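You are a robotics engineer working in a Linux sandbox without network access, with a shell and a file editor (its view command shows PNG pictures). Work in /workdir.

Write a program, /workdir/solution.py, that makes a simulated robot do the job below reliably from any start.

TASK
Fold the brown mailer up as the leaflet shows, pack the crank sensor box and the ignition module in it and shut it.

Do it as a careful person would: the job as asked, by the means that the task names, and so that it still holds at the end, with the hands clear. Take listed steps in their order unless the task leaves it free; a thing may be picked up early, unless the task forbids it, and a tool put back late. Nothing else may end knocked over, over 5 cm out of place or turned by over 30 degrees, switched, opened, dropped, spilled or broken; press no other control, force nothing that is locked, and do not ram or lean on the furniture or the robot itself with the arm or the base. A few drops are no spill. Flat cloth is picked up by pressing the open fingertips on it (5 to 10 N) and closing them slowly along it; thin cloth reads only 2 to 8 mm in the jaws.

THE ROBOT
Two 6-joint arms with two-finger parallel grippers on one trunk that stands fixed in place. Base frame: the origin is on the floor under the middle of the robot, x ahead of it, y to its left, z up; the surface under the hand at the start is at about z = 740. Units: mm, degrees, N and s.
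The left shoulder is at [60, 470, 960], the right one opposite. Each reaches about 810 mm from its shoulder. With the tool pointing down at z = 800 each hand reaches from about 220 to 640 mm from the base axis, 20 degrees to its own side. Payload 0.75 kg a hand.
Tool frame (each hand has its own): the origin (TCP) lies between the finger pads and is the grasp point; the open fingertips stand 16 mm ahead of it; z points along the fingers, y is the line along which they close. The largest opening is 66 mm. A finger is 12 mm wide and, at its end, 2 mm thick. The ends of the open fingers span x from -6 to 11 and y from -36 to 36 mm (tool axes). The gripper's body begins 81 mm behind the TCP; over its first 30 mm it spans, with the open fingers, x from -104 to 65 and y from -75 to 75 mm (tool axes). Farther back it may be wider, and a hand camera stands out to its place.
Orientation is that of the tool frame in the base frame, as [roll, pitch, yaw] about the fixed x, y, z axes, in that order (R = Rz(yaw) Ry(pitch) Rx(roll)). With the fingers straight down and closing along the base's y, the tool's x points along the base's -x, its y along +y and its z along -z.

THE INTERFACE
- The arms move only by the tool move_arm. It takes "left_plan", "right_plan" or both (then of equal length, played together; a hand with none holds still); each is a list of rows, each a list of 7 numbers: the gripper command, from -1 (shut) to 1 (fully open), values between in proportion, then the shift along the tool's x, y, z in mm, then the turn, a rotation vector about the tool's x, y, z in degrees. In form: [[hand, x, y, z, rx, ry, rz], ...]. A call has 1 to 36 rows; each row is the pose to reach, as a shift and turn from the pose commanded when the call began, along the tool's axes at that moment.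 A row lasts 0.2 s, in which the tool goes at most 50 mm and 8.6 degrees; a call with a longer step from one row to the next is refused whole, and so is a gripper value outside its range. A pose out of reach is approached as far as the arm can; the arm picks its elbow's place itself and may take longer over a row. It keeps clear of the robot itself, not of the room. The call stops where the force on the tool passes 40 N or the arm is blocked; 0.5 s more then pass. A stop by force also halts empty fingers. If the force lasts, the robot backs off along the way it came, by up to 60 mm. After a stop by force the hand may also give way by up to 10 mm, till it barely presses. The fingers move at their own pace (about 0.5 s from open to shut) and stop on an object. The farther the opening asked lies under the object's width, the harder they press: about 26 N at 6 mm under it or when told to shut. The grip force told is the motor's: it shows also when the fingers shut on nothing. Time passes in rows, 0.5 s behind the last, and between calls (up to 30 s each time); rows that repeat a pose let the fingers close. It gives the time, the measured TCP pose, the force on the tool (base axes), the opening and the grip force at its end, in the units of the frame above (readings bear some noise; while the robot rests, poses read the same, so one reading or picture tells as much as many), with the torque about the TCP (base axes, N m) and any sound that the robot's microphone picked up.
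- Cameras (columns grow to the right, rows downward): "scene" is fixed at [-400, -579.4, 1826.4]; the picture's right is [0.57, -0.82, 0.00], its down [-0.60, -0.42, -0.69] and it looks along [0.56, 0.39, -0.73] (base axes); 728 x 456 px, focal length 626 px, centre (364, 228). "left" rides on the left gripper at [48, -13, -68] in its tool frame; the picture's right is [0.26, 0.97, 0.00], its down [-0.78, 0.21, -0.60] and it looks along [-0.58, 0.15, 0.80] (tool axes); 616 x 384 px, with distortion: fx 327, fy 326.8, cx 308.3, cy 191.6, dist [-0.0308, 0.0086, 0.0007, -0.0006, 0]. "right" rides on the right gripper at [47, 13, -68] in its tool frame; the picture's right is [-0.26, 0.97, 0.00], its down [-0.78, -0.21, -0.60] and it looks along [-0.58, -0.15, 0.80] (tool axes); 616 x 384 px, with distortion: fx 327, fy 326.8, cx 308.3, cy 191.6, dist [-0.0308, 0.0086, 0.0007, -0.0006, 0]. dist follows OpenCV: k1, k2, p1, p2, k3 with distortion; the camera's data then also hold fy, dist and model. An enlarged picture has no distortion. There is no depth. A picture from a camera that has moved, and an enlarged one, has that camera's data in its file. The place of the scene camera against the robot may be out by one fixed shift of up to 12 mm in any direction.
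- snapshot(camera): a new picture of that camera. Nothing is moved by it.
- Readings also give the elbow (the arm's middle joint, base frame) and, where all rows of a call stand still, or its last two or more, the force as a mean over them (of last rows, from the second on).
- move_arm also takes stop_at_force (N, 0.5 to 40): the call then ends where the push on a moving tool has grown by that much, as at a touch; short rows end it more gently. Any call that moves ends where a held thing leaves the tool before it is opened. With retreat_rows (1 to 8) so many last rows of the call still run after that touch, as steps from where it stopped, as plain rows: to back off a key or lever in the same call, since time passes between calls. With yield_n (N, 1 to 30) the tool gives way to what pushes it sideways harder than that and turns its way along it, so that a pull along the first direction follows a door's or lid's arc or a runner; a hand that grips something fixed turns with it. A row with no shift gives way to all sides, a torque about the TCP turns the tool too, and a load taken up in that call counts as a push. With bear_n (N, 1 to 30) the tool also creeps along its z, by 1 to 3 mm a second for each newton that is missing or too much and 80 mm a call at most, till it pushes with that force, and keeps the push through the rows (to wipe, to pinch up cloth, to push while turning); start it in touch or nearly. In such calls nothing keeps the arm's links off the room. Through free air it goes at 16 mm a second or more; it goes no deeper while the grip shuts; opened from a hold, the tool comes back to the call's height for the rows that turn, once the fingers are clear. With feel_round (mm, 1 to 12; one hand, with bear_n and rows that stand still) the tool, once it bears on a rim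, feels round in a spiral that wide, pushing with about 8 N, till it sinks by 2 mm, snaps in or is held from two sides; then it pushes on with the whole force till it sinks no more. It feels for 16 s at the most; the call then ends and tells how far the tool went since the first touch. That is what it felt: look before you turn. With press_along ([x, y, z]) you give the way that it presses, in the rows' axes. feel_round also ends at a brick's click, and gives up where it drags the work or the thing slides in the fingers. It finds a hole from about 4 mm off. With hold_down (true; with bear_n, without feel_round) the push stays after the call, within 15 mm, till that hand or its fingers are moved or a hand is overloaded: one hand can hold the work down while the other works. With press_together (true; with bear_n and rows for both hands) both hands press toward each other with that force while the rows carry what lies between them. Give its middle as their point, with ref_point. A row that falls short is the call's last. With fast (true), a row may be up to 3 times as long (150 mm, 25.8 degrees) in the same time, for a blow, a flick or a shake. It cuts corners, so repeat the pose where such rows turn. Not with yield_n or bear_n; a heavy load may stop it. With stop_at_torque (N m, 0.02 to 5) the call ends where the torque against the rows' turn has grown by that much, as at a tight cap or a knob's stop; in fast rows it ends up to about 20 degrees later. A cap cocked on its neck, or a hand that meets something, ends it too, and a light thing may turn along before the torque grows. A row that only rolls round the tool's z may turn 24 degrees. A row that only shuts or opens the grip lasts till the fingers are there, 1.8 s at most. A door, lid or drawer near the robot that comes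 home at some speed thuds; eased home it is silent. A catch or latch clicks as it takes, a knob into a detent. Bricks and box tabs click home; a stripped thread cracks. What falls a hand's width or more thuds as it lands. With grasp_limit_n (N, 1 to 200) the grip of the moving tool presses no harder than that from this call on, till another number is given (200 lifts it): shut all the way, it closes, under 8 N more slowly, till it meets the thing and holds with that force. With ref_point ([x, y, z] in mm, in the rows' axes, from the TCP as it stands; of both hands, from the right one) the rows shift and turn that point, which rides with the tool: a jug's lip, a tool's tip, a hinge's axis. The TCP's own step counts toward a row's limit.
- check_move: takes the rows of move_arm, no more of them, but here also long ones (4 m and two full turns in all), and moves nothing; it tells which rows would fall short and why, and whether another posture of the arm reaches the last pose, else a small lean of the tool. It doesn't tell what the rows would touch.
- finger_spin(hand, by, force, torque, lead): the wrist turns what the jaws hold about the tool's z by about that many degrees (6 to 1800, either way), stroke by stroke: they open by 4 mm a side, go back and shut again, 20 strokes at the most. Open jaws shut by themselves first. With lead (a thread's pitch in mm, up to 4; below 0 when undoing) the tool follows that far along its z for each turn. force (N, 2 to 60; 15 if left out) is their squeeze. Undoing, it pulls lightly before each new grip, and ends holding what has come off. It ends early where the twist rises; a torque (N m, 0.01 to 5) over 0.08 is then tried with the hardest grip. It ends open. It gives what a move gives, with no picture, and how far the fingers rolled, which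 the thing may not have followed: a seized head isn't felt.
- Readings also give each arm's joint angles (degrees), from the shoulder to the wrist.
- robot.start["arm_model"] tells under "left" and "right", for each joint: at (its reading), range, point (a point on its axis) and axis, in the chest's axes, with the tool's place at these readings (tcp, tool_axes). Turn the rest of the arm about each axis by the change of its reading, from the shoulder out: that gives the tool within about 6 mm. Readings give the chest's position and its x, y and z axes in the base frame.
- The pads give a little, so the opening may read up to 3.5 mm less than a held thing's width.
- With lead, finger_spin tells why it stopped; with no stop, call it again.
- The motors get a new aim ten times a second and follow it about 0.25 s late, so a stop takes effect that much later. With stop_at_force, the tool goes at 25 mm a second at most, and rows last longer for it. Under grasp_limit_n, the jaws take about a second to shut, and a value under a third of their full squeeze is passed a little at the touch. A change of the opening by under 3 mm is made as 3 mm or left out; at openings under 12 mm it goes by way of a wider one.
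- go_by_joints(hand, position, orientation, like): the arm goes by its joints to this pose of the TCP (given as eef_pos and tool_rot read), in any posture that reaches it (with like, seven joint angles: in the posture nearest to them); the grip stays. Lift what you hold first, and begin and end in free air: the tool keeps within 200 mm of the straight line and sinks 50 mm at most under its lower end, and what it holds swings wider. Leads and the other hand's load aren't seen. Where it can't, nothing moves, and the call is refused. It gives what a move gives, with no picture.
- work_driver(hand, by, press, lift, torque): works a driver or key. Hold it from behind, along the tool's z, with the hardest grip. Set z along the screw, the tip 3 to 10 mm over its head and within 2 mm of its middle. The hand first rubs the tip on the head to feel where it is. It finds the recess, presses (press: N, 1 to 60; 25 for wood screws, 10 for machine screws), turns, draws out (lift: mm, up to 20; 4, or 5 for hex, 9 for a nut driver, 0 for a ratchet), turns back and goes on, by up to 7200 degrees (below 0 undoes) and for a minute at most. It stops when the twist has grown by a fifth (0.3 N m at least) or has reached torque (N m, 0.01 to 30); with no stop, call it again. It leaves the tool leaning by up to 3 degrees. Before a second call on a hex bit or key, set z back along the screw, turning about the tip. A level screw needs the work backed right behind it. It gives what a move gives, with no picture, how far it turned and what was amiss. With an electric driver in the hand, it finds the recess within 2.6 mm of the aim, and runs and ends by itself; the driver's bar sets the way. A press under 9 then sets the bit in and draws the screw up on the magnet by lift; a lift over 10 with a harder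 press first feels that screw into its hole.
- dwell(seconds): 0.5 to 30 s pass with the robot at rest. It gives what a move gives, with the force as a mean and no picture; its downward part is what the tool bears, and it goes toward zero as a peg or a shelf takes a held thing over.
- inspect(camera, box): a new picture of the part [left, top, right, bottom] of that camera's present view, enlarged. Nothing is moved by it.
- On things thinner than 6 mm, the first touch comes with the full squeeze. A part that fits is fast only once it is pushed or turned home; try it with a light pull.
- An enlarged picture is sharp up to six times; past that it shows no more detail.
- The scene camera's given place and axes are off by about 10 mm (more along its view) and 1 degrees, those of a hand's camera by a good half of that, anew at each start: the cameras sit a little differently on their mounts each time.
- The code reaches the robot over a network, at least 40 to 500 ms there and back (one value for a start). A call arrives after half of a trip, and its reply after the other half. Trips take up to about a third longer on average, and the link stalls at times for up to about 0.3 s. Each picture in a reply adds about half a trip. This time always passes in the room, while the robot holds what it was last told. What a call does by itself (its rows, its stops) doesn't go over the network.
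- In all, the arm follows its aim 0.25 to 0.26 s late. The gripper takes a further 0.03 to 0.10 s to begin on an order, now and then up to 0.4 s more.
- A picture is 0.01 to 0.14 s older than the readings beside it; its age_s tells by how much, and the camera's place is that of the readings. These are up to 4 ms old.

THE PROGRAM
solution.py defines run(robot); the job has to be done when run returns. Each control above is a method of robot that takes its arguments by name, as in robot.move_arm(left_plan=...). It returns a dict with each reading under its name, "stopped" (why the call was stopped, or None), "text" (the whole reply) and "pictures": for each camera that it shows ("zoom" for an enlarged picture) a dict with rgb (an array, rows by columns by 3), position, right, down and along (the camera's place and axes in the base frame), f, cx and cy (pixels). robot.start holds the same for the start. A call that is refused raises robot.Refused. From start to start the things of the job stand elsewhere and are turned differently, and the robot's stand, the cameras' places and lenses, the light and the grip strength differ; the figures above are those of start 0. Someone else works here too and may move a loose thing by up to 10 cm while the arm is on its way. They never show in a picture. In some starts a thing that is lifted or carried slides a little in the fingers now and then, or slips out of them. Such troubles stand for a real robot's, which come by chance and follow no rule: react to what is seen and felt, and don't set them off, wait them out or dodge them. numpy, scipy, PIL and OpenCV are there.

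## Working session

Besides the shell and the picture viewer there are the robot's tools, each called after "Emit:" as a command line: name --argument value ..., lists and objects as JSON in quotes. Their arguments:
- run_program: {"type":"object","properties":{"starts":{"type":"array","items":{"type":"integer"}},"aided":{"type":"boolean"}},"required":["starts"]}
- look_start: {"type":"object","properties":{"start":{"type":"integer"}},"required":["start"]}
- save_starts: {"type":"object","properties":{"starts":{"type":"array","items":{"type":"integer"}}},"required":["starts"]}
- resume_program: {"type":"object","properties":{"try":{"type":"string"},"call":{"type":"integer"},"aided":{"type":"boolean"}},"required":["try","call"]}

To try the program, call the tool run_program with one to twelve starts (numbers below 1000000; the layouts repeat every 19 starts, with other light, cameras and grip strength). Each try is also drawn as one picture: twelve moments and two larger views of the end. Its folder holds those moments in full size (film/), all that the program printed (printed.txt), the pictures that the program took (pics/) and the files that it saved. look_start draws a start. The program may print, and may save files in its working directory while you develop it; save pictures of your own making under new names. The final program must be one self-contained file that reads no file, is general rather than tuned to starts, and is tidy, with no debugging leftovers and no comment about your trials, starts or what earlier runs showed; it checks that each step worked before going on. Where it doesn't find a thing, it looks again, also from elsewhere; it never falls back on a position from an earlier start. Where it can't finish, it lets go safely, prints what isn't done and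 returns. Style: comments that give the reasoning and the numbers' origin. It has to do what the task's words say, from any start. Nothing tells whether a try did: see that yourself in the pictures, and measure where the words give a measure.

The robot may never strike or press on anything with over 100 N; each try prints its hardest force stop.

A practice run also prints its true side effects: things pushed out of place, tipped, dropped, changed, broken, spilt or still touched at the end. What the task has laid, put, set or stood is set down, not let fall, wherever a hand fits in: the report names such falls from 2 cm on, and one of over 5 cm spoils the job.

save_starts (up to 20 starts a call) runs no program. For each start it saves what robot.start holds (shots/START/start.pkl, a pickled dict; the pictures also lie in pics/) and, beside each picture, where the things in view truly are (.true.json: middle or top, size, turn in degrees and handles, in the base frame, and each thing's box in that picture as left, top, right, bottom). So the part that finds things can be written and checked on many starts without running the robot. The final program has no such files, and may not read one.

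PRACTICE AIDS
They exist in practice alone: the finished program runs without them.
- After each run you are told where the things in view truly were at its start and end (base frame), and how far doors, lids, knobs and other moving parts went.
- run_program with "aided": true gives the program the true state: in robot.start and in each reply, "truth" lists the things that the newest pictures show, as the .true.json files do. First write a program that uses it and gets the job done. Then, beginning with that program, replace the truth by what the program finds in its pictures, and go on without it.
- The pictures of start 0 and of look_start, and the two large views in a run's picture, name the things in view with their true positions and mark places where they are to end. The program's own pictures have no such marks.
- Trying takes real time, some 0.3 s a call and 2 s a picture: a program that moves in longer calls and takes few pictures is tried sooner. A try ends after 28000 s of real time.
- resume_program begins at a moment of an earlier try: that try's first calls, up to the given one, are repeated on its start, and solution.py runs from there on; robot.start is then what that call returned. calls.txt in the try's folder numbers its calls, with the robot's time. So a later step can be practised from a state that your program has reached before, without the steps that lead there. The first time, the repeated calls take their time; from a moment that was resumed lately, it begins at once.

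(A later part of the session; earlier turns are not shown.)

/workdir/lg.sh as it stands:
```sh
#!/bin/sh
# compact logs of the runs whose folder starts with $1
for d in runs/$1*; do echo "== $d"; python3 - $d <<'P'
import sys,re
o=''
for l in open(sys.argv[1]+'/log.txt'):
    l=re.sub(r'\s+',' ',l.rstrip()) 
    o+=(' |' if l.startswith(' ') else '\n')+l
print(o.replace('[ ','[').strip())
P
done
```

```bash
cd /workdir; cat src/g_items.py src/h_run.py; cat build.py dev/hooks.py
```

```text
# ------------------------------------------------------------------------------------------- goods

class Item(NamedTuple):
    name: str
    side: int
    size: np.ndarray
    squeeze: float  # N: enough to lift it, and no more
    channel: str  # the View's image in which it stands out
    face: tuple  # its top as rectangles (from x, to x, from y, to y) with their values there, against the table's


ITEMS = (Item("ignition module", 1, vec(80, 48, 17), 16, "shade",  # black body, white label, grey plug
              ((-39.5, 20, -22, 22, -0.7), (-34.5, 14.5, -14.5, 14.5, 0.45), (21, 39, -16, 16, 0.3))),
         Item("crank sensor box", -1, vec(90, 48, 18), 12, "tan",  # blue, with a grey band and white letters
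              ((-45, 45, -24, 24, -0.65), (-41, 41, -3, 21, -0.1), (-34, 34, -15, -5, -0.35))))
GRIP_HEIGHT = 6.0  # of the fingertips over the item's underside


def match_item(view, item, centre, reach, base, cell, yaws):
    """Place and correlation of the best match of an item's top, with its underside `base` over the table."""
    def local_contrast(image, known):
        mean, share = (cv2.GaussianBlur(np.float32(part), (0, 0), 12 / cell) for part in (image * known, known))
        return np.clip(image - mean / (share + 1e-3), -0.5, 0.5) * known

    half = 60.0
    x, y = np.meshgrid(*[np.arange(-half, half + cell / 2, cell)] * 2, indexing="ij")
    face = np.zeros_like(x)
    for x0, x1, y0, y1, value in item.face:
        cover = np.clip(np.minimum(x - x0, x1 - x) / cell + 0.5, 0, 1) * np.clip(np.minimum(y - y0, y1 - y) / cell + 0.5, 0, 1)
        face += cover * (value - face)
    area = np.float32((np.abs(x) < item.size[0] / 2 + 6) & (np.abs(y) < item.size[1] / 2 + 6))
    stencil = np.float32(local_contrast(face, np.ones_like(face)) * area)
    pixels = view.from_above(centre, half + cell * round(reach / cell), cell, base + item.size[2])
    known = view.shows(pixels) & (sample(np.float32(view.fingers), pixels) == 0)
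    evidence = local_contrast(sample(getattr(view, item.channel), pixels), known)
    found, score = best_match(evidence, stencil / norm(stencil), cell, yaws, area)
    return found + vec(*centre[:2], 0), score


def find_item(view, item, centre, reach, base=0.0):
    """An item's x, y and yaw in the base frame, if it is seen within `reach` of `centre`."""
    place, score = match_item(view, item, centre, reach, base, 2.5, np.arange(0, 360, 6))
    yaws = place[2] + np.r_[-5:6, 175:186]  # its two ends are much alike
    place, score = match_item(view, item, place, 28, base, 1, yaws)
    dev_item(view, item, centre, reach, base, place, score)  #DEV
    return place if score > 0.5 else None  # the items reach 0.55 to 0.85, other things 0.45


def search(arm, item):
    """Look over this hand's part of the table for an item; gives x, y and yaw in the base frame."""
    for x, y, heading in ((270, 330, 0), (270, 180, 0), (270, 470, 0), (380, 260, -20), (380, 420, 20), (300, 200, -60)):
        pose = arm.rig.mailer.to_local(Pose(vec(x, arm.side * y, TABLE + 300), aim(arm.side * heading, 100)))
        if arm.reaches(pose):
            arm.jump(pose)
            place = find_item(arm.look(), item, vec(430, arm.side * y), 260)
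            if place is not None:
                return place
    raise Failed(f"the {item.name} was not found")


def grasp_for(arm, place, pitch=90, spin=0):
    """The grasp across an item at that place, of the two that there are."""
    options = []
    for turn in (0, 180):
        pose = Pose(vec(*place[:2], TABLE + GRIP_HEIGHT), aim(place[2] + turn, pitch, spin), OPEN)
        joints = arm.joints_for(pose), arm.joints_for(pose.moved(110 * UP))
        if all(q is not None and abs(q[5]) < 165 for q in joints):
            # The wrist cannot roll through 180 degrees, so start near the roll with which the item is put down.
            options.append((abs(joints[0][5] + 0.65 * spin), turn, pose))
    if not options:
        raise Blocked("the item is out of reach as it lies")
    return arm.rig.mailer.to_local(min(options)[2])


def check_held(arm, item):
    if abs(arm.gap - item.size[1]) > 7:
        raise Blocked(f"the {item.name} is not in the hand")


def pick_up(arm, item, place, pitch=90, spin=0):
    """Take an item and lift it a little. It may have been moved while the hand was on its way, so the last
    look is from just above it."""
    for _ in range(TRIES):
        grasp = grasp_for(arm, place, pitch, spin)
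        arm.jump(grasp.moved(110 * UP))
        arm.go(grasp.moved(45 * UP + 20 * grasp.rot[:, 0]))  # from here the camera sees both its ends
        aimed, place = place, find_item(arm.look(), item, place, 120)
        if place is None:
            raise Blocked(f"the {item.name} has gone")
        if norm(place[:2] - aimed[:2]) < 12 and abs(wrap(place[2] - aimed[2], 180)) < 10:
            break
        arm.shift(65 * UP)
    grasp = grasp_for(arm, place, pitch, spin)
    arm.go(grasp.moved(25 * UP))
    arm.settle()
    arm.go(grasp, step=10)
    arm.grip(0, hold=5, grasp_limit_n=item.squeeze)
    arm.shift(12 * UP, step=4)
    check_held(arm, item)
    return place


def set_down(arm, pose):
    arm.go(pose.moved(10 * UP), step=12)
    arm.settle()
    arm.go(pose.moved(-UP), step=4, hold=1)
    arm.grip(min(arm.gap + 8, OPEN), grasp_limit_n=200)
    arm.shift(80 * UP)


def drop_out(arm):
    """After a mishap with an item: get the empty hand up and open."""
    arm.grip(OPEN, grasp_limit_n=200)
    arm.go(Pose(vec(*arm.aimed.tip[:2], 110)))


def put_aside(arm, item):
    """Carry an item out of the hands' way, so low that it comes to no harm if it slips."""
    outline = arm.rig.mailer.outline()
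    spot = vec(535, arm.side * 362, arm.side * 15)  # the grippers' bodies come down to the table nearer than this
    while norm(outline[:, :2] - spot[:2], axis=1).min() < 65:
        spot[1] += arm.side * 10
    for tries in range(TRIES + 1):
        place = search(arm, item)
        if norm(place[:2] - spot[:2]) < 15:
            return
        if tries == TRIES:
            raise Failed(f"the {item.name} could not be put aside")
        try:
            pick_up(arm, item, place)
            goal = grasp_for(arm, spot)._replace(gap=0)
            arm.go(goal.moved(12 * UP))
            check_held(arm, item)
            set_down(arm, goal)
            arm.grip(OPEN, hold=1)
        except Blocked as trouble:
            dev_note("BLOCKED", trouble)  #DEV
            drop_out(arm)


def seat_in_hand(arm, item, yaw):
    """Where the item's underside is from the fingertips, in the mailer's axes: it may have slid in the grip."""
    mailer, view = arm.rig.mailer, arm.look()
    tip = mailer.to_base(arm.actual).tip
    matches = [(*match_item(view, item, tip, 20, tip[2] - TABLE - drop, 1, yaw + np.arange(-6, 7, 2)), drop)
               for drop in np.arange(0, 19, 2)]
    place, score, drop = max(matches, key=lambda match: match[1])
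    dev_item(view, item, tip, 20, tip[2] - TABLE - drop, place, score)  #DEV
    dev_note("   in hand", mailer.axes.T @ vec(*(place[:2] - tip[:2]), -drop), [round(m[1], 2) for m in matches])  #DEV
    return mailer.axes.T @ vec(*(place[:2] - tip[:2]), -drop)


def pack(arm, item):
    mailer, side, rot = arm.rig.mailer, arm.side, aim(0, 76, 180)  # so the gripper's body clears the lid
    place = pick_up(arm, item, search(arm, item), 76, 180)
    yaw = mailer.place[2] + (180 if abs(wrap(place[2])) > 90 else 0)
    berth = Pose(vec(0, side * 28, CARD + GRIP_HEIGHT), rot)
    arm.go(Pose(vec(-40, side * 170, 20), rot))
    check_held(arm, item)
    arm.go(Pose(vec(-40, side * 160, 95)), Pose(vec(-25, side * 28, 92)), berth.moved(76 * UP))
    check_held(arm, item)
    arm.settle()
    seat_in_hand(arm, item, yaw)
    set_down(arm, berth)
    arm.go(Pose(vec(-50, side * 28, 110), gap=OPEN))
    find_item(arm.look(), item, mailer.to_base(berth).tip, 40, CARD)
    arm.go(Pose(vec(-70, side * 220, 130)))
    survey(arm)


# ----------------------------------------------------------------------------------------- the job

def work(arm, task, hold, step, hoped, done):
    """Do a step while the other hand holds the card, until a look shows that it is `done`. `hoped` gives
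    the angles that the panels concerned usually take."""
    holder, mailer = arm.other, arm.rig.mailer
    for _ in range(TRIES):
        if done(mailer.angles):
            return
        dev_step(arm.rig, task, _)  #DEV
        try:
            let_go(arm)
            if holder.hold is not hold:
                let_go(holder)
                holder.hold = hold
                hold(holder)
                if survey(arm) > 8:
                    raise Blocked("the mailer has moved under the holding hand")
            step(arm)
        except Blocked as trouble:
            dev_note("BLOCKED", trouble)  #DEV
            arm.retrace()
            let_go(holder)
        if survey(arm, hoped) > 8:
            let_go(holder)
    if not done(mailer.angles):
        raise Failed(f"could not {task}")


def bend(arm, task, hold, step, hoped, least):
    """A step that is done when the first of its panels is folded by at `least` so many degrees."""
    work(arm, task, hold, step, hoped, lambda angles: angles[next(iter(hoped))] >= least)


def move_mailer(rig, place):
    for arm in rig.arms.values():
        let_go(arm)
    survey(rig.left)
    for _ in range(TRIES):
        if rig.mailer.distance(place) < 12:
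            return
        dev_step(rig, "slide", _)  #DEV
        slide_mailer(rig, place)
        survey(rig.left)
    if rig.mailer.distance(place) > 25:
        raise Failed("the blank could not be moved")


def clear_table(rig):
    for item in ITEMS:
        arm = rig.arms[item.side]
        dev_step(rig, "park " + item.name, 0)  #DEV
        put_aside(arm, item)
        stand_aside(arm)


def crease_walls(rig):
    right, wing = rig.right, ("wing", -1)
    move_mailer(rig, vec(np.clip(rig.room - 280, 315, 345), 0, 0))
    bend(right, "lift the wing", hold_lid, lift_wing, {wing: 20}, 10)
    bend(right, "crease the front wall", hold_front_wall, crease_front_wall, {"front": 25, wing: 20}, 17)
    bend(right, "raise the back wall", hold_floor_edge, raise_back_wall, {"back": 54, "lid": 1, wing: 20}, 35)


def fold_walls(rig):
    right, wing = rig.right, ("wing", -1)
    move_mailer(rig, vec(np.clip(rig.room - 180, 397, 410), 0, 0))
    for wall, step in (("back", fold_back_wall), ("front", fold_front_wall)):
        hoped = {wall: 88, (wall + " ear", 1): -15, (wall + " ear", -1): -15}
        bend(right, f"fold the {wall} wall", hold_side_panel, step, hoped, 80)
    work(right, "flatten the wing", hold_side_panel, flatten_wing, {wing: 0}, lambda angles: angles[wing] < 8)


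def fold_ears(rig):
    ends = (("front", -1), ("back", 1))
    for arm in (rig.right, rig.left):
        for wall, end in ends:
            bend(arm, f"fold the {arm.name} {wall} ear", hold_side_panel, partial(fold_ear, end=end),
                 {(wall + " ear", arm.side): 90, wall: 87}, 78)
    for wall, end in ends:
        bend(rig.left, f"set the {wall} wall upright", hold_side_panel, partial(nudge_wall, end=end), {wall: 88}, 84)


def fold_side(arm, hold_for_roll):
    strips = [(name, arm.side) for name in ("outer", "top", "inner")]
    clicks = arm.rig.clicks

    def curled(angles):  # a finger needs 8 mm under the free edge
        return vec(63, 6.6, 60.4) @ np.sin(np.radians(np.cumsum([angles[strip] for strip in strips]))) > 8

    def locked(angles):
        return angles[strips[0]] > 84 and angles[strips[2]] > 60 and arm.rig.clicks > clicks

    work(arm, f"curl the {arm.name} side", hold_floor, curl_side, dict(zip(strips, (5, 3, 3))), curled)
    bend(arm, f"raise the {arm.name} side", hold_floor, raise_side, dict(zip(strips, (52, 18, 15))), 35)
    work(arm, f"roll in the {arm.name} side", hold_for_roll, roll_side, dict(zip(strips, (90, 84, 96))), locked)


def fold_right(rig):
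    fold_side(rig.right, hold_side_panel)


def fold_left(rig):
    fold_side(rig.left, hold_near_wall)


def pack_items(rig):
    for arm in rig.arms.values():
        let_go(arm)
    for item in ITEMS:
        dev_step(rig, "pack " + item.name, 0)  #DEV
        pack(rig.arms[item.side], item)


def fold_flaps(rig):
    bend(rig.left, "fold the tuck flap", hold_far_wall, fold_tuck, {"tuck": 64, "lid": 1}, 52)
    for arm in (rig.left, rig.right):
        bend(arm, f"fold the {arm.name} wing", hold_far_wall, fold_wing, {("wing", arm.side): 87, "lid": 1}, 82)


def shut(rig):
    bend(rig.right, "shut the lid", stand_by, shut_lid, {"lid": 90, "tuck": 88}, 87)


def stand_by(arm):
    stand_aside(arm)


def run(robot):
    rig = Rig(robot)
    try:
        for stage in (calibrate, clear_table, crease_walls, fold_walls, fold_ears, fold_right, fold_left, pack_items,
                      fold_flaps, shut):
            if dev_skip(rig, stage):  #DEV
                continue  #DEV
            stage(rig)
    except Failed as failure:
        print("Not done:", failure)
        dev_note("FAILED", failure)  #DEV
        for arm in rig.arms.values():
            let_go(arm)
    dev_end(rig)  #DEV
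import sys,glob,re
src=''.join(open(f).read() for f in sorted(glob.glob('/workdir/src/*.py')))
args=dict(a.split('=') if '=' in a else (a,1) for a in sys.argv[1:])
if 'final' in args:
    src=''.join(l for l in src.splitlines(True) if '#DEV' not in l); assert 'dev_' not in src
else:
    r=args.get('resume'); r=r and (r.split(':')[0],int(r.split(':')[1]))
    src+=f"\nRESUME={r!r}\nSTOP_AT={args.get('stop')!r}\nTRUTH={args.get('truth','')!r}\n"+open('/workdir/dev/hooks.py').read()
    if 'extra' in args: src+=open('/workdir/dev/'+args['extra']+'.py').read()
open(args.get('out','/workdir/solution.py'),'w').write(src)


# ======== development hooks (not in the final build)
import pickle, os, time as _time
np.set_printoptions(precision=1, suppress=True, linewidth=200)
DEV = dict(n=0, truth=[], log=open("log.txt", "w"), views=[], tag="", resumed=False, t0=_time.process_time())
TRUE_NAMES = {"front": "front wall", "back": "back wall", "lid": "lid", "tuck": "tuck flap"}
for _s, _n in ((1, "left "), (-1, "right ")):
    for _k, _v in (("front ear", "front ear"), ("back ear", "back ear"), ("wing", "lid wing"), ("outer", "outer wall"), ("top", "wall top"), ("inner", "inner wall")):
        TRUE_NAMES[_k, _s] = _n + _v
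SHORT = {k: "".join(w[0] for w in v.split()).upper() for k, v in TRUE_NAMES.items()}
def dev_note(*a):
    DEV["log"].write(" ".join(map(str, a)) + "\n"); DEV["log"].flush()
def dev_call(rig, control, arguments, reply):
    DEV["n"] += 1
    if "truth" in reply: DEV["truth"] = reply["truth"]
    if reply.get("stopped"): dev_note("   STOP", DEV["n"], reply["stopped"][:150])
    if reply.get("heard"): dev_note("   heard", DEV["n"], reply["heard"])
    extra = [k for k in reply if "reach" in k]
    if extra: dev_note("   short", DEV["n"], extra, [reply[k] for k in extra])
    if control != "snapshot":
        DEV.setdefault("moves", []).append((DEV["n"], DEV["tag"], control, {k: v for k, v in reply.items() if k not in ("text", "pictures")},
            {s: (a.goal, a.true_pose(a.read_joints())) for s, a in rig.arms.items()}, rig.mailer.place.copy()))
def true_state(truth):
    T = {t["name"].replace("brown mailer ", ""): t for t in truth}
    P = {"front wall": (-54, 0), "back wall": (54, 0), "left outer wall": (0, 93.3), "right outer wall": (0, -93.3)}
    a = [P[k] for k in P if k in T]; b = [T[k]["pivot"][:2] for k in P if k in T]
    if "brown mailer" in T: a.append((0, 0)); b.append(T["brown mailer"]["centre"][:2])
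    place = None
    if len(a) >= 2 and np.ptp(a, axis=0).max() > 90:
        a, b = np.array(a, float), np.array(b, float)
        yaw = np.degrees(np.angle((((b - b.mean(0)) @ [1, 1j]) * ((a - a.mean(0)) @ [1, 1j]).conj()).sum()))
        place = vec(*(b.mean(0) - rz(yaw)[:2, :2] @ a.mean(0)), yaw)
    return place, {k: T[v]["now"] for k, v in TRUE_NAMES.items() if v in T}, T
def dev_view(view):
    rig = view.arm.rig
    DEV["views"].append(dict(n=DEV["n"], tag=DEV["tag"], side=view.arm.side, q=view.q, gap=view.gap, mount=view.arm.mount, cast=view.arm.cast, truth=DEV["truth"],
        lens={k: v for k, v in view.lens.items() if k != "rgb"}, errors={s: a.errors.copy() for s, a in rig.arms.items()},
        joints={s: a.read_joints() for s, a in rig.arms.items()}, gaps={s: a.gap for s, a in rig.arms.items()},
        gauge=getattr(rig, 'gauge', None), place=rig.mailer.place.copy(), angles=dict(rig.mailer.angles)))
    dev_save()
def dev_save():
    pickle.dump(DEV["views"], open("views.pkl", "wb"))
def dev_flat(view, camera, seen, misses):
    DEV.setdefault("flat", []).append(int((np.abs(misses) < 1).sum()))
def dev_calibrated(rig, worst):
    place = np.mean([p for p in (true_state(v["truth"])[0] for v in DEV["views"][-8:]) if p is not None] or [rig.mailer.place], 0)
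    rig.gauge = (place, rig.mailer.place.copy())
    dev_note("CAL", round(worst, 1), len(DEV.get("flat")), rig.mailer.place, "off", rig.mailer.place - place, "L", rig.left.errors[:6], "R", rig.right.errors[:6])
def gauged(rig, place):
    if place is None: return None
    a, b = rig.gauge
    return vec(*(b[:2] + rz(b[2] - a[2])[:2, :2] @ (place[:2] - a[:2])), place[2] + b[2] - a[2])
def angle_text(angles, old=None):
    return " ".join(f"{SHORT[k]}={v:.0f}" for k, v in angles.items() if k in SHORT and (abs(v) > 2.5 if old is None else abs(v - old[k]) > 1.5))
def dev_survey(view, hoped, state, quality):
    mailer = view.arm.rig.mailer
    place, angles, T = true_state(DEV["truth"])
    fit = dict(zip(PANELS, state[3:]))
    DEV["views"][-1].update(kind="survey", loose=dict(hoped), fit=state, quality=quality)
    tilt = T.get("brown mailer", {}).get("tilt")
    err = "" if place is None else state[:3] - gauged(view.arm.rig, place)
    moved = state[:3] - mailer.place
    text = " ".join(f"{SHORT[k]}={fit[k]:.0f}" + (f"({angles[k]:.0f})" if k in angles and abs(angles[k] - fit[k]) > 1.5 else "" if k in angles else "?")
                    for k in SHORT if k in dict(hoped) and abs(fit[k]) > 2.5 or abs(fit[k] - mailer.angles[k]) > 2.5 or k in angles and abs(angles[k] - fit[k]) > 4.5)
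    dev_note(f"  [{DEV['n']}] q{quality:.2f}", f"moved {moved}" if norm(moved * (1, 1, 2)) > 2.5 else "", f"err {err}" if place is not None and norm(err * (1, 1, 2)) > 2.2 else "", f"tilt {tilt}" if tilt else "", text)
def dev_item(view, item, centre, reach, base, place, score):
    DEV["views"][-1].update(kind="item", item=item.name, centre=centre, reach=reach, base=base)
    t = true_state(DEV["truth"])[2].get(item.name)
    err = ""
    if t:
        e = place - gauged(view.arm.rig, vec(*t["centre"][:2], t["yaw"])); e[2] = wrap(e[2])
        err = f"err {e} z{t['centre'][2]:.0f}" + (f" tilt {t['tilt']}" if t["tilt"] else "")
    dev_note(f"  [{DEV['n']}]", item.name[:5], place, f"{score:.2f}", err)
def dev_step(rig, task, tries):
    DEV["tag"] = task
    dev_note(f"{task}{' AGAIN' if tries else ''} ({DEV['n']}, {rig.reply['time']:.0f}s)")
    state = ({s: {k: (v.__name__ if callable(v) else [tuple(p) for p in v] if k == "trail" else tuple(v) if isinstance(v, Pose) else v) for k, v in a.__dict__.items() if k != "rig"} for s, a in rig.arms.items()},
             dict(rig.mailer.__dict__), {k: v for k, v in rig.__dict__.items() if k not in ("robot", "reply", "mailer", "arms", "left", "right")}, DEV["stage"])
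    DEV.setdefault("states", {})[DEV["n"]] = pickle.dumps(state)
    pickle.dump(DEV["states"], open("states.pkl", "wb"))
def dev_skip(rig, stage):
    DEV["stage"] = stage.__name__
    if RESUME and not DEV["resumed"]:
        arms, mailer, rest, name = pickle.loads(pickle.load(open(f"/workdir/runs/{RESUME[0]}/states.pkl", "rb"))[RESUME[1]])
        if name != stage.__name__: return True
        DEV["resumed"] = True; DEV["n"] = RESUME[1]
        rig.mailer.__dict__.update(mailer); rig.__dict__.update(rest)
        for s, a in rig.arms.items():
            d = arms[s]; d["goal"], d["command"], d["trail"] = Pose(*d["goal"]), Pose(*d["command"]), [Pose(*p) for p in d["trail"]]
            d["hold"] = d["hold"] and globals()[d["hold"]]
            a.__dict__.update(d)
    if STOP_AT == stage.__name__ or DEV.get("stopped"):
        DEV["stopped"] = True
        return True
    return False
def dev_end(rig):
    dev_save(); pickle.dump([(n, t, c, r, {s: tuple(map(tuple, v)) for s, v in g.items()}, p) for n, t, c, r, g, p in DEV.get("moves", [])], open("moves.pkl", "wb"))
    dev_note("END calls", DEV["n"], "t", rig.reply["time"], "cpu", round(_time.process_time() - DEV["t0"]), angle_text(rig.mailer.angles))
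_run = run
def run(robot):
    if RESUME:
        import pickle as _p
        st = dict(robot.start); s0 = _p.load(open("/workdir/shots/0/start.pkl", "rb"))
        last = _p.load(open(f"/workdir/runs/{RESUME[0]}/moves.pkl", "rb"))
        last = [m for m in last if m[0] <= RESUME[1]][-1][3]
        st = {**last, **st, "pictures": s0["pictures"]}
        class R:
            start = st; Refused = robot.Refused
            def __getattr__(s, k): return getattr(robot, k)
        robot_ = R()
    else: robot_ = robot
    try: _run(robot_)
    except Exception:
        import traceback; dev_note(traceback.format_exc()); dev_save(); raise
```

```bash
cd /workdir; ./lg.sh 053; ls runs | tail -5; ls runs/053_start8; nproc; free -g
```

```text
== runs/053_start0
CAL 1.5 16 [306.3 -154.7 33.3] off [-2.7 0.7 0.2] L [-0.4 -0.2 0.3 0.9 0.7 1.6] R [-0.2 -0.5 0.7 1.7 -0.5 -3.9]
park ignition module (52, 88s) | [54] ignit [352.5 254. 79. ] 0.72 err [0.7 1.2 -0.2] z748 | [57] ignit [353.5 255. 78. ] 0.72 err [1.7 2.2 -1.2] z748 | [74] ignit [532.5 362.5 196. ] 0.65 err [-2.8 -2. -0.2] z748
park crank sensor box (75, 128s) | [77] crank [346. -492.5 278. ] 0.62 err [-3.5 3.7 -2.2] z749 | [80] crank [349.5 -495. 280. ] 0.81 err [-0. 1.2 -0.2] z749 | STOP 88 stopped in row 7 (right hand): the held thing left the tool; the commanded pose is now the measured one
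BLOCKED the crank sensor box is not in the hand | [93] crank [421.5 -442.5 307. ] 0.71 err [-2.8 2.4 0.8] z749 | [96] crank [424. -443.5 307. ] 0.83 err [-0.3 1.4 0.8] z749 | [111] crank [537. -364.5 346. ] 0.64 err [-0. -1. -0.2] z749 | [114] q0.19 moved [0.3 -3.3 -0.3]
slide (114, 192s) | [127] q0.32 moved [-1.4 -22.6 3.2] | [129] q0.33
slide AGAIN (129, 218s) | [143] q0.30 moved [2.1 -3.6 0.2]
lift the wing (143, 241s) | [152] q0.23 | [164] q0.23 RLW=21
crease the front wall (164, 281s) | [175] q0.19 | [190] q0.27 moved [-3. 0.9 -1.1] FW=25 RLW=22
raise the back wall (190, 336s) | [198] q0.25 | [210] q0.26 moved [-2.5 -1.9 -1.4] BW=55 RLW=20(22) | [215] q0.32
slide (215, 391s) | [227] q0.31 moved [-1.8 -1.9 -0. ] BW=52?
fold the back wall (227, 414s) | [236] q0.25 | [250] q0.22 BW=88 L=2 LBE=-11(-18) RBE=-17?
fold the front wall (250, 466s) | [265] q0.24 FW=87 LFE=-11 LBE=-11(-18) RFE=-12
flatten the wing (265, 506s) | [276] q0.23 LBE=-12(-18) RLW=0
fold the right front ear (276, 533s) | [291] q0.23 FW=87 LBE=-12(-18) RFE=93?
fold the right back ear (291, 570s)
FAILED go_by_joints was refused: it found no way there; nothing moved
END calls 303 t 608.3 cpu 11 FW=87 BW=89 LFE=-12 LBE=-12 RFE=93 RBE=-18
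== runs/053_start12
CAL 2.1 16 [351.1 -57.6 3.2] off [2.1 -0.6 0.1] L [0. 0.1 -0.2 0. -0.7 1.8] R [0.8 0.2 -0.2 -2. -1.2 -1.6]
park ignition module (55, 70s) | [57] ignit [400. 298.5 232. ] 0.72 err [-0.6 -1. -0.1] z748 | [60] ignit [401. 298.5 232. ] 0.81 err [0.4 -1. -0.1] z748 | [75] ignit [213.5 576.5 0. ] 0.50 err [-325. 214.8 164.9] z748 | [77] ignit [536.5 361. 195. ] 0.70 err [-2. -0.7 -0.1] z748
park crank sensor box (78, 98s) | [80] crank [337.5 -364. 154. ] 0.78 err [-1. 0.6 0.9] z749 | [83] crank [338. -363. 154.] 0.80 err [-0.5 1.6 0.9] z749 | [99] crank [537.5 -361.5 165. ] 0.63 err [-5. 0.8 -0.1] z749 | [102] q0.31
slide (102, 127s) | [116] q0.32 moved [6.4 -9.2 0.3]
lift the wing (116, 146s) | [125] q0.26 | [137] q0.25 RLW=8(13)
lift the wing AGAIN (137, 178s) | [147] q0.23 RLW=43
crease the front wall (147, 198s) | [158] q0.24 | [173] q0.29 moved [6.4 -17. -3.9] RLW=14(15) | [175] q0.29 RLW=14?
crease the front wall AGAIN (175, 245s) | [181] q0.26 | [195] q0.29 moved [-0.2 -24. -2.6] RLW=14 | [197] q0.29 RLW=14?
crease the front wall AGAIN (197, 282s) | [204] q0.24 | [218] q0.29 moved [-3.6 -27. -1.2] RLW=14 | [220] q0.29 RLW=13?
FAILED could not crease the front wall
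END calls 220 t 320.1 cpu 10 RLW=13
== runs/053_start8
CAL 2.3 15 [341. 110.2 -35.9] off [-2.6 0.4 -0.1] L [1.2 -0. 0.4 -3.1 -0.3 -1.2] R [1.4 0.1 0.1 -3.4 -0.5 -2.4]
park ignition module (51, 64s) | [53] ignit [366. 476. 346.] 0.66 err [1.8 -2.4 0.1] z748 | [56] ignit [366. 477.5 345. ] 0.81 err [1.8 -0.9 -0.9] z748 | [72] ignit [531. 361.5 16. ] 0.66 err [-2. -0.5 0.1] z748
park crank sensor box (73, 92s) | [75] crank [396. -245. 311.] 0.51 err [-0.5 -5.3 -178.9] z749 | [78] crank [398.5 -238.5 130. ] 0.77 err [2. 1.2 0.1] z749 | [96] crank [528.5 -362.5 165. ] 0.67 err [-1.7 -0.5 0.1] z749 | [99] q0.20
slide (99, 123s) | [113] q0.24 moved [-0.9 15.5 -4.2]
slide AGAIN (113, 143s) | [127] q0.24 moved [1.7 4. -0.7]
lift the wing (127, 162s) | [136] q0.24 moved [3.4 -2.6 0.3] err [2.7 -2.1 0.1] | [148] q0.23 err [1.7 -2.5 0.1] RLW=15(17)
crease the front wall (148, 193s) | [157] q0.20 err [2.2 -1.8 0.2] | [171] q0.27 moved [-2.4 -1. -1.6] err [3. -1.7 0.1] FW=25 RLW=15(19)
raise the back wall (171, 234s) | [179] q0.25 err [2.4 -1.3 -0. ] RLW=18? | [190] q0.25 err [3.1 -2.2 0. ] BW=54 RLW=16(19) | [195] q0.25 moved [-3.6 3.1 -0.4] RLW=20
slide (195, 280s) | [208] q0.24 BW=50?
fold the back wall (208, 298s) | [217] q0.28 moved [3.1 -1.1 0.3] err [2.4 -1.4 0.1] | [232] q0.29 err [2.7 -0.9 -0.1] BW=88 LBE=-15(-18) RBE=-17?
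fold the front wall (232, 343s) | [248] q0.29 err [2.5 -1.2 0.1] FW=87 LFE=-11(-13) RFE=-12
flatten the wing (248, 377s) | [259] q0.30 err [2.8 -1.2 0. ] RLW=0
fold the right front ear (259, 400s) | [271] q0.31 err [3. -1.3 0.2] FW=85 RFE=90?
fold the right back ear (271, 428s) | [286] q0.32 moved [3.4 0.5 1.2] err [2.5 -1.8 -0.1] BW=90 L=-2(-0) RFE=87 RBE=86?
fold the left front ear (286, 459s) | [297] q0.28 moved [-2.7 2.9 -0.2] LBE=-19? RFE=91(86) | [312] q0.30 moved [3.8 -0.8 -1.7] FW=84 LFE=92
fold the left back ear (312, 506s) | [327] q0.30 FW=81 BW=89 LBE=88?
set the front wall upright (327, 539s) | [335] q0.31 err [-1. 1.9 -0.3] FW=88
curl the right side (335, 553s) | [344] q0.22 moved [4.8 -2.5 0.4] err [2.8 -2.1 -0.1] RFE=87 | [355] q0.24 err [2.8 -2.2 0.1] RWT=3? RIW=11?
raise the right side (355, 588s) | [367] q0.21 err [3.5 -2. 0.1] RFE=90 ROW=52(50) RWT=6? RIW=15?
roll in the right side (367, 615s) | [376] q0.34 err [2.9 -1.8 0.2] LFE=92(90) | heard 384 click, click | [390] q0.33 err [2.7 -1.4 -0.1] RBE=83? ROW=91(90) RWT=91(80) RIW=95?
curl the left side (390, 657s) | [399] q0.19 moved [-1.9 2.4 -0.1] LFE=90 RBE=82(90) ROW=89 RWT=91(80) | [410] q0.18 err [0.2 2.2 -0.2] LWT=10? LIW=9? RBE=82(90) RWT=91(80)
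raise the left side (410, 692s) | [420] q0.20 LOW=52(50) LWT=12? LIW=8? RBE=81(90) RWT=91(80)
roll in the left side (420, 716s) | [431] q0.33 LIW=7(18) RBE=81(90) RWT=91(80) | heard 439 click, click | [445] q0.27 moved [3.1 -1.1 -1.1] err [0. 2.5 0. ] L=2(-0) LOW=93? LWT=55(81) LIW=7? RBE=81(90) RWT=91(80)
roll in the left side AGAIN (445, 759s) | [459] q0.27 LOW=94? LWT=54(81) LIW=11? RBE=80(90) RWT=91(80)
roll in the left side AGAIN (459, 787s) | [473] q0.29 err [-0. 2.5 0. ] L=1 LOW=83? LWT=89(81) LIW=87? RBE=78(90) RWT=91(81)
FAILED could not roll in the left side
END calls 476 t 821.2 cpu 21 FW=90 BW=88 LFE=89 LBE=89 LOW=83 LWT=89 LIW=87 RFE=90 RBE=78 ROW=89 RWT=91 RIW=95
051_start12
052_start12
053_start0
053_start12
053_start8
calls.txt
film.png
log.txt
moves.pkl
printed.txt
solution.py
states.pkl
views.pkl
2
               total        used        free      shared  buff/cache   available
Mem:               3           0           3           0           0           3
Swap:              0           0           0
```

```bash
cd /workdir; cat dev/dry2.py dev/load.py dev/mv2.py lg.sh
```

```text
"""dry run of the new program: perfect servo, nominal fold results; checks reach, clearances, jump paths"""
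import sys,pickle,os,json,subprocess
subprocess.run(['python3','/workdir/build.py','out=/tmp/dry_sol.py'])
os.makedirs('/tmp/dry',exist_ok=True); os.chdir('/tmp/dry')
exec(open('/tmp/dry_sol.py').read())
from scipy.spatial import ConvexHull,cKDTree
from scipy.ndimage import distance_transform_edt as edt
def hull(P,step):
    P=np.array(P,float); H=ConvexHull(P); o=[]
    for s in H.simplices:
        a,b,c=P[s]; n=int(max(norm(b-a),norm(c-a),norm(c-b))/step)+1
        o+=[a+(b-a)*i/n+(c-a)*j/n for i in range(n+1) for j in range(n+1-i)]
    o=np.array(o); return o[np.unique(np.round(o/step*1.5),axis=0,return_index=True)[1]]
SEC=[(16,-1.6,8.3,0.3,1.6),(-10,-10,15,2.5,12),(-34,-19,21,4.6,23),(-52,-27,30,6,26),(-81,-17,23,5,24)]
sec=lambda s:[(x,y,s[0]) for x in s[1:3] for y in s[3:]]
FT=hull(sec(SEC[0])+sec(SEC[1]),5); FB=np.vstack([hull(sec(a)+sec(b),9) for a,b in zip(SEC[1:],SEC[2:])])
box=lambda xs,ys,zs:[(x,y,z) for x in xs for y in ys for z in zs]
BODY={'rail':hull(box((-18,22),(-75,75),(-81,-106)),12),'wrist':hull(box((-28,28),(-28,28),(-106,-230)),16),
 'block':hull([(x,y,z) for x,z in[(-95,-104),(-106,-131),(-63,-147),(-55,-118),(-20,-106),(-20,-130)] for y in(-22,22)],12),
 'cam':hull([(x,y,z) for x,z in[(58,-62),(68,-80),(45,-72),(22,-100),(40,-100)] for y in(-24,24)],10)}
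def parts(side,q,w):
    p,R,pl,_=chain(side,q); o=dict(BODY)
    o['tip']=np.vstack([(FT+vec(0,w/2,0))*vec(1,s,1) for s in SIDES]); o['fin']=np.vstack([(FB+vec(0,w/2,0))*vec(1,s,1) for s in SIDES])
    o={k:v@R.T+p for k,v in o.items()}
    ax=pl[3]-pl[2]; u=np.cross(ax,UP); u/=norm(u); v=np.cross(ax,u)/norm(ax)
    o['arm']=np.array([pl[2]+ax*t+30*d for t in np.linspace(0,1,15) for d in(u,-u,v,-v)])
    return o
SD={}
for n,P in PANELS.items():
    m=np.zeros((1200,1200),np.uint8); cv2.fillPoly(m,[np.int32(np.round((P.corners+(200,300))*2))],1); SD[n]=((edt(1-m)-edt(m))/2).astype(np.float32)
def placings(place,angles): return dict(zip(PANELS,zip(*panel_frames(np.r_[place,[angles[n] for n in PANELS]]))))
def dist(P,n,T):
    R,t=T[n]; L=(P-t)@R; ij=np.clip(np.round((L[:,:2]+(200,300))*2).astype(int),0,1199); a=SD[n][ij[:,1],ij[:,0]]; b=np.abs(L[:,2])-1.5
    return (np.hypot(np.maximum(a,0),np.maximum(b,0))+np.minimum(np.maximum(a,b),0)).min()
NOM={'lift the wing':{('wing',-1):19},'crease the front wall':{'front':24},'raise the back wall':{'back':48},'fold the back wall':{'back':88},'fold the front wall':{'front':88},'flatten the wing':{('wing',-1):0},'fold the tuck flap':{'tuck':64},'shut the lid':{'lid':91,'tuck':88}}
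for s,n in((1,'left'),(-1,'right')):
    NOM.update({f'fold the {n} front ear':{('front ear',s):87,'front':80},f'fold the {n} back ear':{('back ear',s):87,'back':80},f'curl the {n} side':{('outer',s):6,('top',s):10,('inner',s):8},f'raise the {n} side':{('outer',s):52,('top',s):18,('inner',s):15},f'roll in the {n} side':{('outer',s):90,('top',s):85,('inner',s):95},f'fold the {n} wing':{('wing',s):87}})
for w in('front','back'): NOM[f'set the {w} wall upright']={w:88}
WARN={}; LOW=[]; WORK=[]
class Fake:
    class Refused(Exception): pass
    def __init__(s,start,fast=False):
        s.start=pickle.load(open(f'/workdir/shots/{start}/start.pkl','rb')); s.t=0; s.fast=fast; s.id=start
        s.N={1:'left',-1:'right'}; s.q={k:np.delete(vec(*s.start[h+'_joint angles']),2) for k,h in s.N.items()}
        s.c={k:s.q[k]-SAG*joint_torques(k,s.q[k],ZERO)[0] for k in SIDES}; s.w={k:66. for k in SIDES}; T=[]
        for c in('scene','left','right'): T+=json.load(open(f'/workdir/shots/{start}/pics/000_{c}.true.json'))['things']
        s.place,_,s.T=true_state(T); s.place0=s.place.copy(); s.angles=dict.fromkeys(PANELS,0.); s.held={k:False for k in SIDES}
        s.items={i.name:vec(*s.T[i.name]['centre'][:2],s.T[i.name]['yaw']) if i.name in s.T else vec(380,330*i.side,0) for i in ITEMS}
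    def rep(s):
        r=dict(stopped=None,text='',time=s.t,pictures={})
        for k,h in s.N.items():
            p,R=chain(k,s.q[k])[:2]; r.update({h+'_eef_pos':list(p),h+'_tool_rot':list(Rotation.from_matrix(R).as_euler('xyz',degrees=True)),h+'_joint angles':list(np.insert(s.q[k],2,0)),h+'_ft_force':[0,0,0],h+'_gripper_width':s.w[k],h+'_gripper_force':0})
        return r
    def warn(s,k,v):
        key=(DEV['tag'],k); WARN[key]=min(WARN.get(key,(1e9,)),(round(float(v)),s.id,DEV['n']))
    def check(s,moving,jump=False):
        W={k:parts(k,s.q[k],s.w[k]) for k in SIDES}
        for k in moving:
            h=s.N[k][0]+('J' if jump else '')
            dz=max(0,740-W[k]['tip'][:,2].min())
            for n,P in W[k].items():
                P[:,2]+=dz
                if P[:,2].min()<(760 if jump else 744) and (n!='tip' or jump): s.warn(f'{h} {n}/table',P[:,2].min()-740)
                d=np.maximum(P[:,0]-185,P[:,2]-833).min()
                if d<10: s.warn(f'{h} {n}/stand',d)
                Q=P[(np.abs(P[:,1]-s.place0[1])<260)&(P[:,2]<1060)]
                if len(Q):
                    d=(max(590,s.place0[0]+315)+0.3*(Q[:,2]-740)-Q[:,0]).min()
                    if d<15: s.warn(f'{h} {n}/leaflet',d)
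                if not DEV['tag'].startswith(('park','pack')): LOW.append((DEV['tag'],P[P[:,2]<768,:2]))
            if jump or s.holder==k:
                T=placings(s.place,s.angles)
                for n,P in W[k].items():
                    for m in PANELS:
                        if (n=='tip' or n=='fin') and not jump: continue
                        d=dist(P,m,T)
                        if d<(20 if jump else 3): s.warn(f'{h} {n}/{m}',d)
        tb=cKDTree(np.vstack(list(W[1].values()))); d,n=min((tb.query(P,distance_upper_bound=60)[0].min(),n) for n,P in W[-1].items())
        if d<25: s.warn(f'HANDS{"J" if jump else ""} r.{n}',d)
    holder=None
    def put(s,k,c):
        s.c[k]=c; t=c+SAG*joint_torques(k,c,ZERO)[0]; s.q[k]=np.clip(s.q[k],t-FRICTION,t+FRICTION)
    def move_arm(s,left_plan=None,right_plan=None,**kw):
        P={k:w for k,w in((1,left_plan),(-1,right_plan)) if w}; c0={k:chain(k,s.c[k])[:2] for k in P}; N=len(next(iter(P.values()))); assert N<=36
        for k in P:
            r=np.vstack([np.zeros(7),P[k]]); assert norm(np.diff(r[:,1:4],axis=0),axis=1).max()<=50
        for i in range(N):
            for k in P:
                r=np.array(P[k][i]); c=solve_joints(k,c0[k][0]+c0[k][1]@r[1:4],c0[k][1]@from_rotvec(r[4:]),s.c[k])
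                if c is None: s.warn(f'{k} REACH',0); continue
                if np.abs(c-s.c[k]).max()>25: s.warn(f'{k} joint jump',-np.abs(c-s.c[k]).max())
                m=min((c-LOWEST).min(),(HIGHEST-c).min())
                if m<6: s.warn(f'{k} joint limit',m)
                s.put(k,c); s.w[k]=(r[0]+1)*33
                if DEV['tag'].startswith(('park','pack')):
                    tp,tR=chain(k,s.q[k])[:2]; tp=tp+tR@TIP
                    if s.w[k]<48: s.w[k]=48; s.items[[i.name for i in ITEMS if i.side==k][0]]=vec(tp[0],tp[1],atan(tR[1,1],tR[0,1])+90)
                elif DEV['tag']: WORK.append((k,DEV['tag'],s.q[k].copy()))
            if i%(4 if s.fast else 2)==0 or i==N-1: s.check(P)
        s.t+=0.2*N+0.8; return s.rep()
    def go_by_joints(s,hand,position,orientation,like=None):
        k=1 if hand=='left' else -1; c=solve_joints(k,vec(*position),Rotation.from_euler('xyz',orientation,degrees=True).as_matrix(),np.delete(np.array(like),2)); c0=s.c[k]
        n=int(np.abs(c-c0).max()/(12 if s.fast else 5))+2; a,b=chain(k,c0)[0],chain(k,c)[0]
        for f in np.linspace(0,1,n)[1:]:
            s.put(k,c0+f*(c-c0)); s.check([k],True)
            z=chain(k,s.c[k])[0][2]
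            if z<min(a[2],b[2])-40: s.warn(f'{k} jump sinks',z-min(a[2],b[2]))
        s.t+=2; return s.rep()
    def dwell(s,seconds): s.t+=seconds; return s.rep()
    def snapshot(s,camera): return dict(pictures={camera:None})
class View:
    def __init__(s,arm,pic): s.arm=arm
def sight_blank(view,*a): return F.place.copy(),1
def adjust(rig,s,t): return 1
def dev_calibrated(rig,w): pass
def dev_save(): pass
def dev_end(rig): pass
def dev_survey(*a): pass
def balance_white(arm): pass
_survey=survey
def survey(arm,hoped=()):
    if hoped:
        F.angles.update(NOM[DEV['tag']]); arm.rig.clicks+=1
    return _survey(arm,hoped)
def fit_mailer(view,hoped): return vec(*F.place,*F.angles.values()),.3
def find_item(view,item,*a): return F.items[item.name].copy()
def seat_in_hand(*a): return vec(0,0,-6)
def dev_step(rig,task,tries): DEV['tag']=task
def dev_call(rig,c,a,r): DEV['n']+=1
_slide=slide_mailer
def slide_mailer(rig,place):
    old=F.place; j=Arm.jump
    def jj(a,p):
        if norm(p.tip-lookout(a).tip)<1: F.place=place.copy()
        j(a,p)
    Arm.jump=jj; _slide(rig,place); Arm.jump=j; F.place=place.copy()
_bear=bear_down
def bear_down(arm,*a):
    F.holder=arm.side; _bear(arm,*a); F.holder=None
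def dev_note(*a):
    if a[0] in('BLOCKED','FAILED'): print(F.id,DEV['tag'],*a)
SOFTNESS=SOFTNESS*0
if __name__=='__main__':
    args=dict(a.split('=') for a in sys.argv[1:] if '=' in a); STOP_AT=args.get('stop')
    for st in [int(a) for a in sys.argv[1:] if '=' not in a] or [12]:
        F=Fake(st,'fast' in args); DEV.update(n=0,tag='',stopped=False); _run(F); print(st,'calls',DEV['n'],'t',round(F.t))
    tags={}
    for (tag,k),v in WARN.items(): tags.setdefault(tag,[]).append(f"{k} {v[0]}@{v[1]}:{v[2]}")
    for t,v in tags.items(): print(t.upper(),'|',' | '.join(v).replace("'",""))
    pickle.dump((LOW,WORK),open('/tmp/dry/low.pkl','wb'))
"""load the dev build and the views of a run"""
import sys,os,glob,pickle,subprocess,types
subprocess.run(['python3','/workdir/build.py','out=/tmp/dev_sol.py'])
os.makedirs('/tmp/dry',exist_ok=True); os.chdir('/tmp/dry')
exec(open('/tmp/dev_sol.py').read())
from PIL import Image
def dev_view(v): pass
CAST={}; NAMES=list(PANELS)
def load_views(run):
    d=glob.glob(f'/workdir/runs/{run}*')[0]
    V=pickle.load(open(d+'/views.pkl','rb')); F=[f for f in sorted(glob.glob(d+'/pics/*.png'),key=lambda f:int(os.path.basename(f).split('_')[0])) if '/000_' not in f and 'zoom' not in f and 'scene' not in f]
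    F=F[-len(V):]; out=[]
    for v,f in zip(V,F):
        def make(v=v,f=f):
            rig=types.SimpleNamespace(mailer=Mailer(),gauge=v['gauge'],arms={}); rig.mailer.place=v['place'].copy(); rig.mailer.angles=dict(v['angles'])
            for s in SIDES:
                a=Arm.__new__(Arm); a.rig=rig; a.side=s; a.errors=v['errors'][s]; a.name='left' if s>0 else 'right'; a.mount=v['mount']; a.cast=v.get('cast',CAST.get(s,np.ones(3)))
                a.read_joints=(lambda tool=None,s=s: v['q'] if tool else v['joints'][s]); rig.arms[s]=a
            rig.reply={a.name+'_gripper_width':v['gaps'][s] for s,a in rig.arms.items()}
            return View(rig.arms[v['side']],dict(v['lens'],rgb=np.array(Image.open(f).convert('RGB'))))
        out.append(dict(v,file=f,make=make))
    if 'cast' not in V[0]:
        for s in SIDES:
            w=[v for v in out if v['side']==s][0]['make'](); w.arm.look=lambda:w; balance_white(w.arm); CAST[s]=w.arm.cast
    return out
def true_of(v,rig):
    place,angles,T=true_state(v['truth']); place=gauged(rig,place)
    a={**v['angles'],**angles}
    return np.r_[v['place'] if place is None else place,[a[n] for n in NAMES]],angles
def overlay(w,state,scale=2,box=None):
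    im=cv2.resize(np.uint8(np.clip(w.lens['rgb'],0,255)),None,fx=scale,fy=scale,interpolation=cv2.INTER_CUBIC)
    e=Contours(w,state); ev=e.evidence(np.arange(-1,1.1))
    for p,a,h,x in zip(e.pixels,e.across,e.outer,ev):
        c=(90,90,255) if np.isnan(x).all() else (0,255,0) if np.nanmax(x)>.5 else (255,255,0) if np.nanmax(x)>.35 else (255,0,0)
        cv2.circle(im,tuple(np.int32((p+a*h)*scale*16-8)),16,c,-1,cv2.LINE_AA,4)
    return im if box is None else im[box[1]*scale:box[3]*scale,box[0]*scale:box[2]*scale]
def show(ims,cols):
    ims=ims+[ims[0]*0]*(-len(ims)%cols)
    Image.fromarray(np.vstack([np.hstack(ims[i:i+cols]) for i in range(0,len(ims),cols)])).save('/tmp/m.png')
def diff_text(s,t,known=None,th=1.5):
    return str((s[:3]-t[:3]).round(1))+' '+' '.join(f'{SHORT[n]}{t[3+i]:.0f}{s[3+i]-t[3+i]:+.0f}' for i,n in enumerate(NAMES) if n in SHORT and abs(s[3+i]-t[3+i])>th and (known is None or n in known))
"""print the moves of a run between two calls: goal and actual tips in the mailer's frame"""
import sys,pickle,glob,numpy as np
np.set_printoptions(precision=0,suppress=True,linewidth=200)
d=glob.glob(f'/workdir/runs/{sys.argv[1]}')[0]; a,b=int(sys.argv[2]),int(sys.argv[3]); sides=[{'l':1,'r':-1}[c] for c in (sys.argv[4] if len(sys.argv)>4 else 'lr')]
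f=lambda v:' '.join(f'{x:.0f}' for x in v)
for n,tag,c,r,g,p in pickle.load(open(d+'/moves.pkl','rb')):
    if a<=n<=b:
        y=np.radians(p[2]); R=np.array([[np.cos(y),np.sin(y),0],[-np.sin(y),np.cos(y),0],[0,0,1]]); o=np.array([p[0],p[1],740]); s=f'{n} {c[:4]} t{r["time"]:.0f}'
        for k in sides:
            h='left' if k>0 else 'right'; goal,act=g[k]
            s+=f' | {h[0]} aim {f(R@(goal[0]-o))} off {f(R@(act[0]-goal[0]))} F {f(R@np.array(r[h+"_ft_force"]))} w{r[h+"_gripper_width"]:.0f}'
        print(s,(r.get('stopped') or '')[:60],r.get('heard',''))
#!/bin/sh
# compact logs of the runs whose folder starts with $1
for d in runs/$1*; do echo "== $d"; python3 - $d <<'P'
import sys,re
o=''
for l in open(sys.argv[1]+'/log.txt'):
    l=re.sub(r'\s+',' ',l.rstrip()) 
    o+=(' |' if l.startswith(' ') else '\n')+l
print(o.replace('[ ','[').strip())
P
done
```

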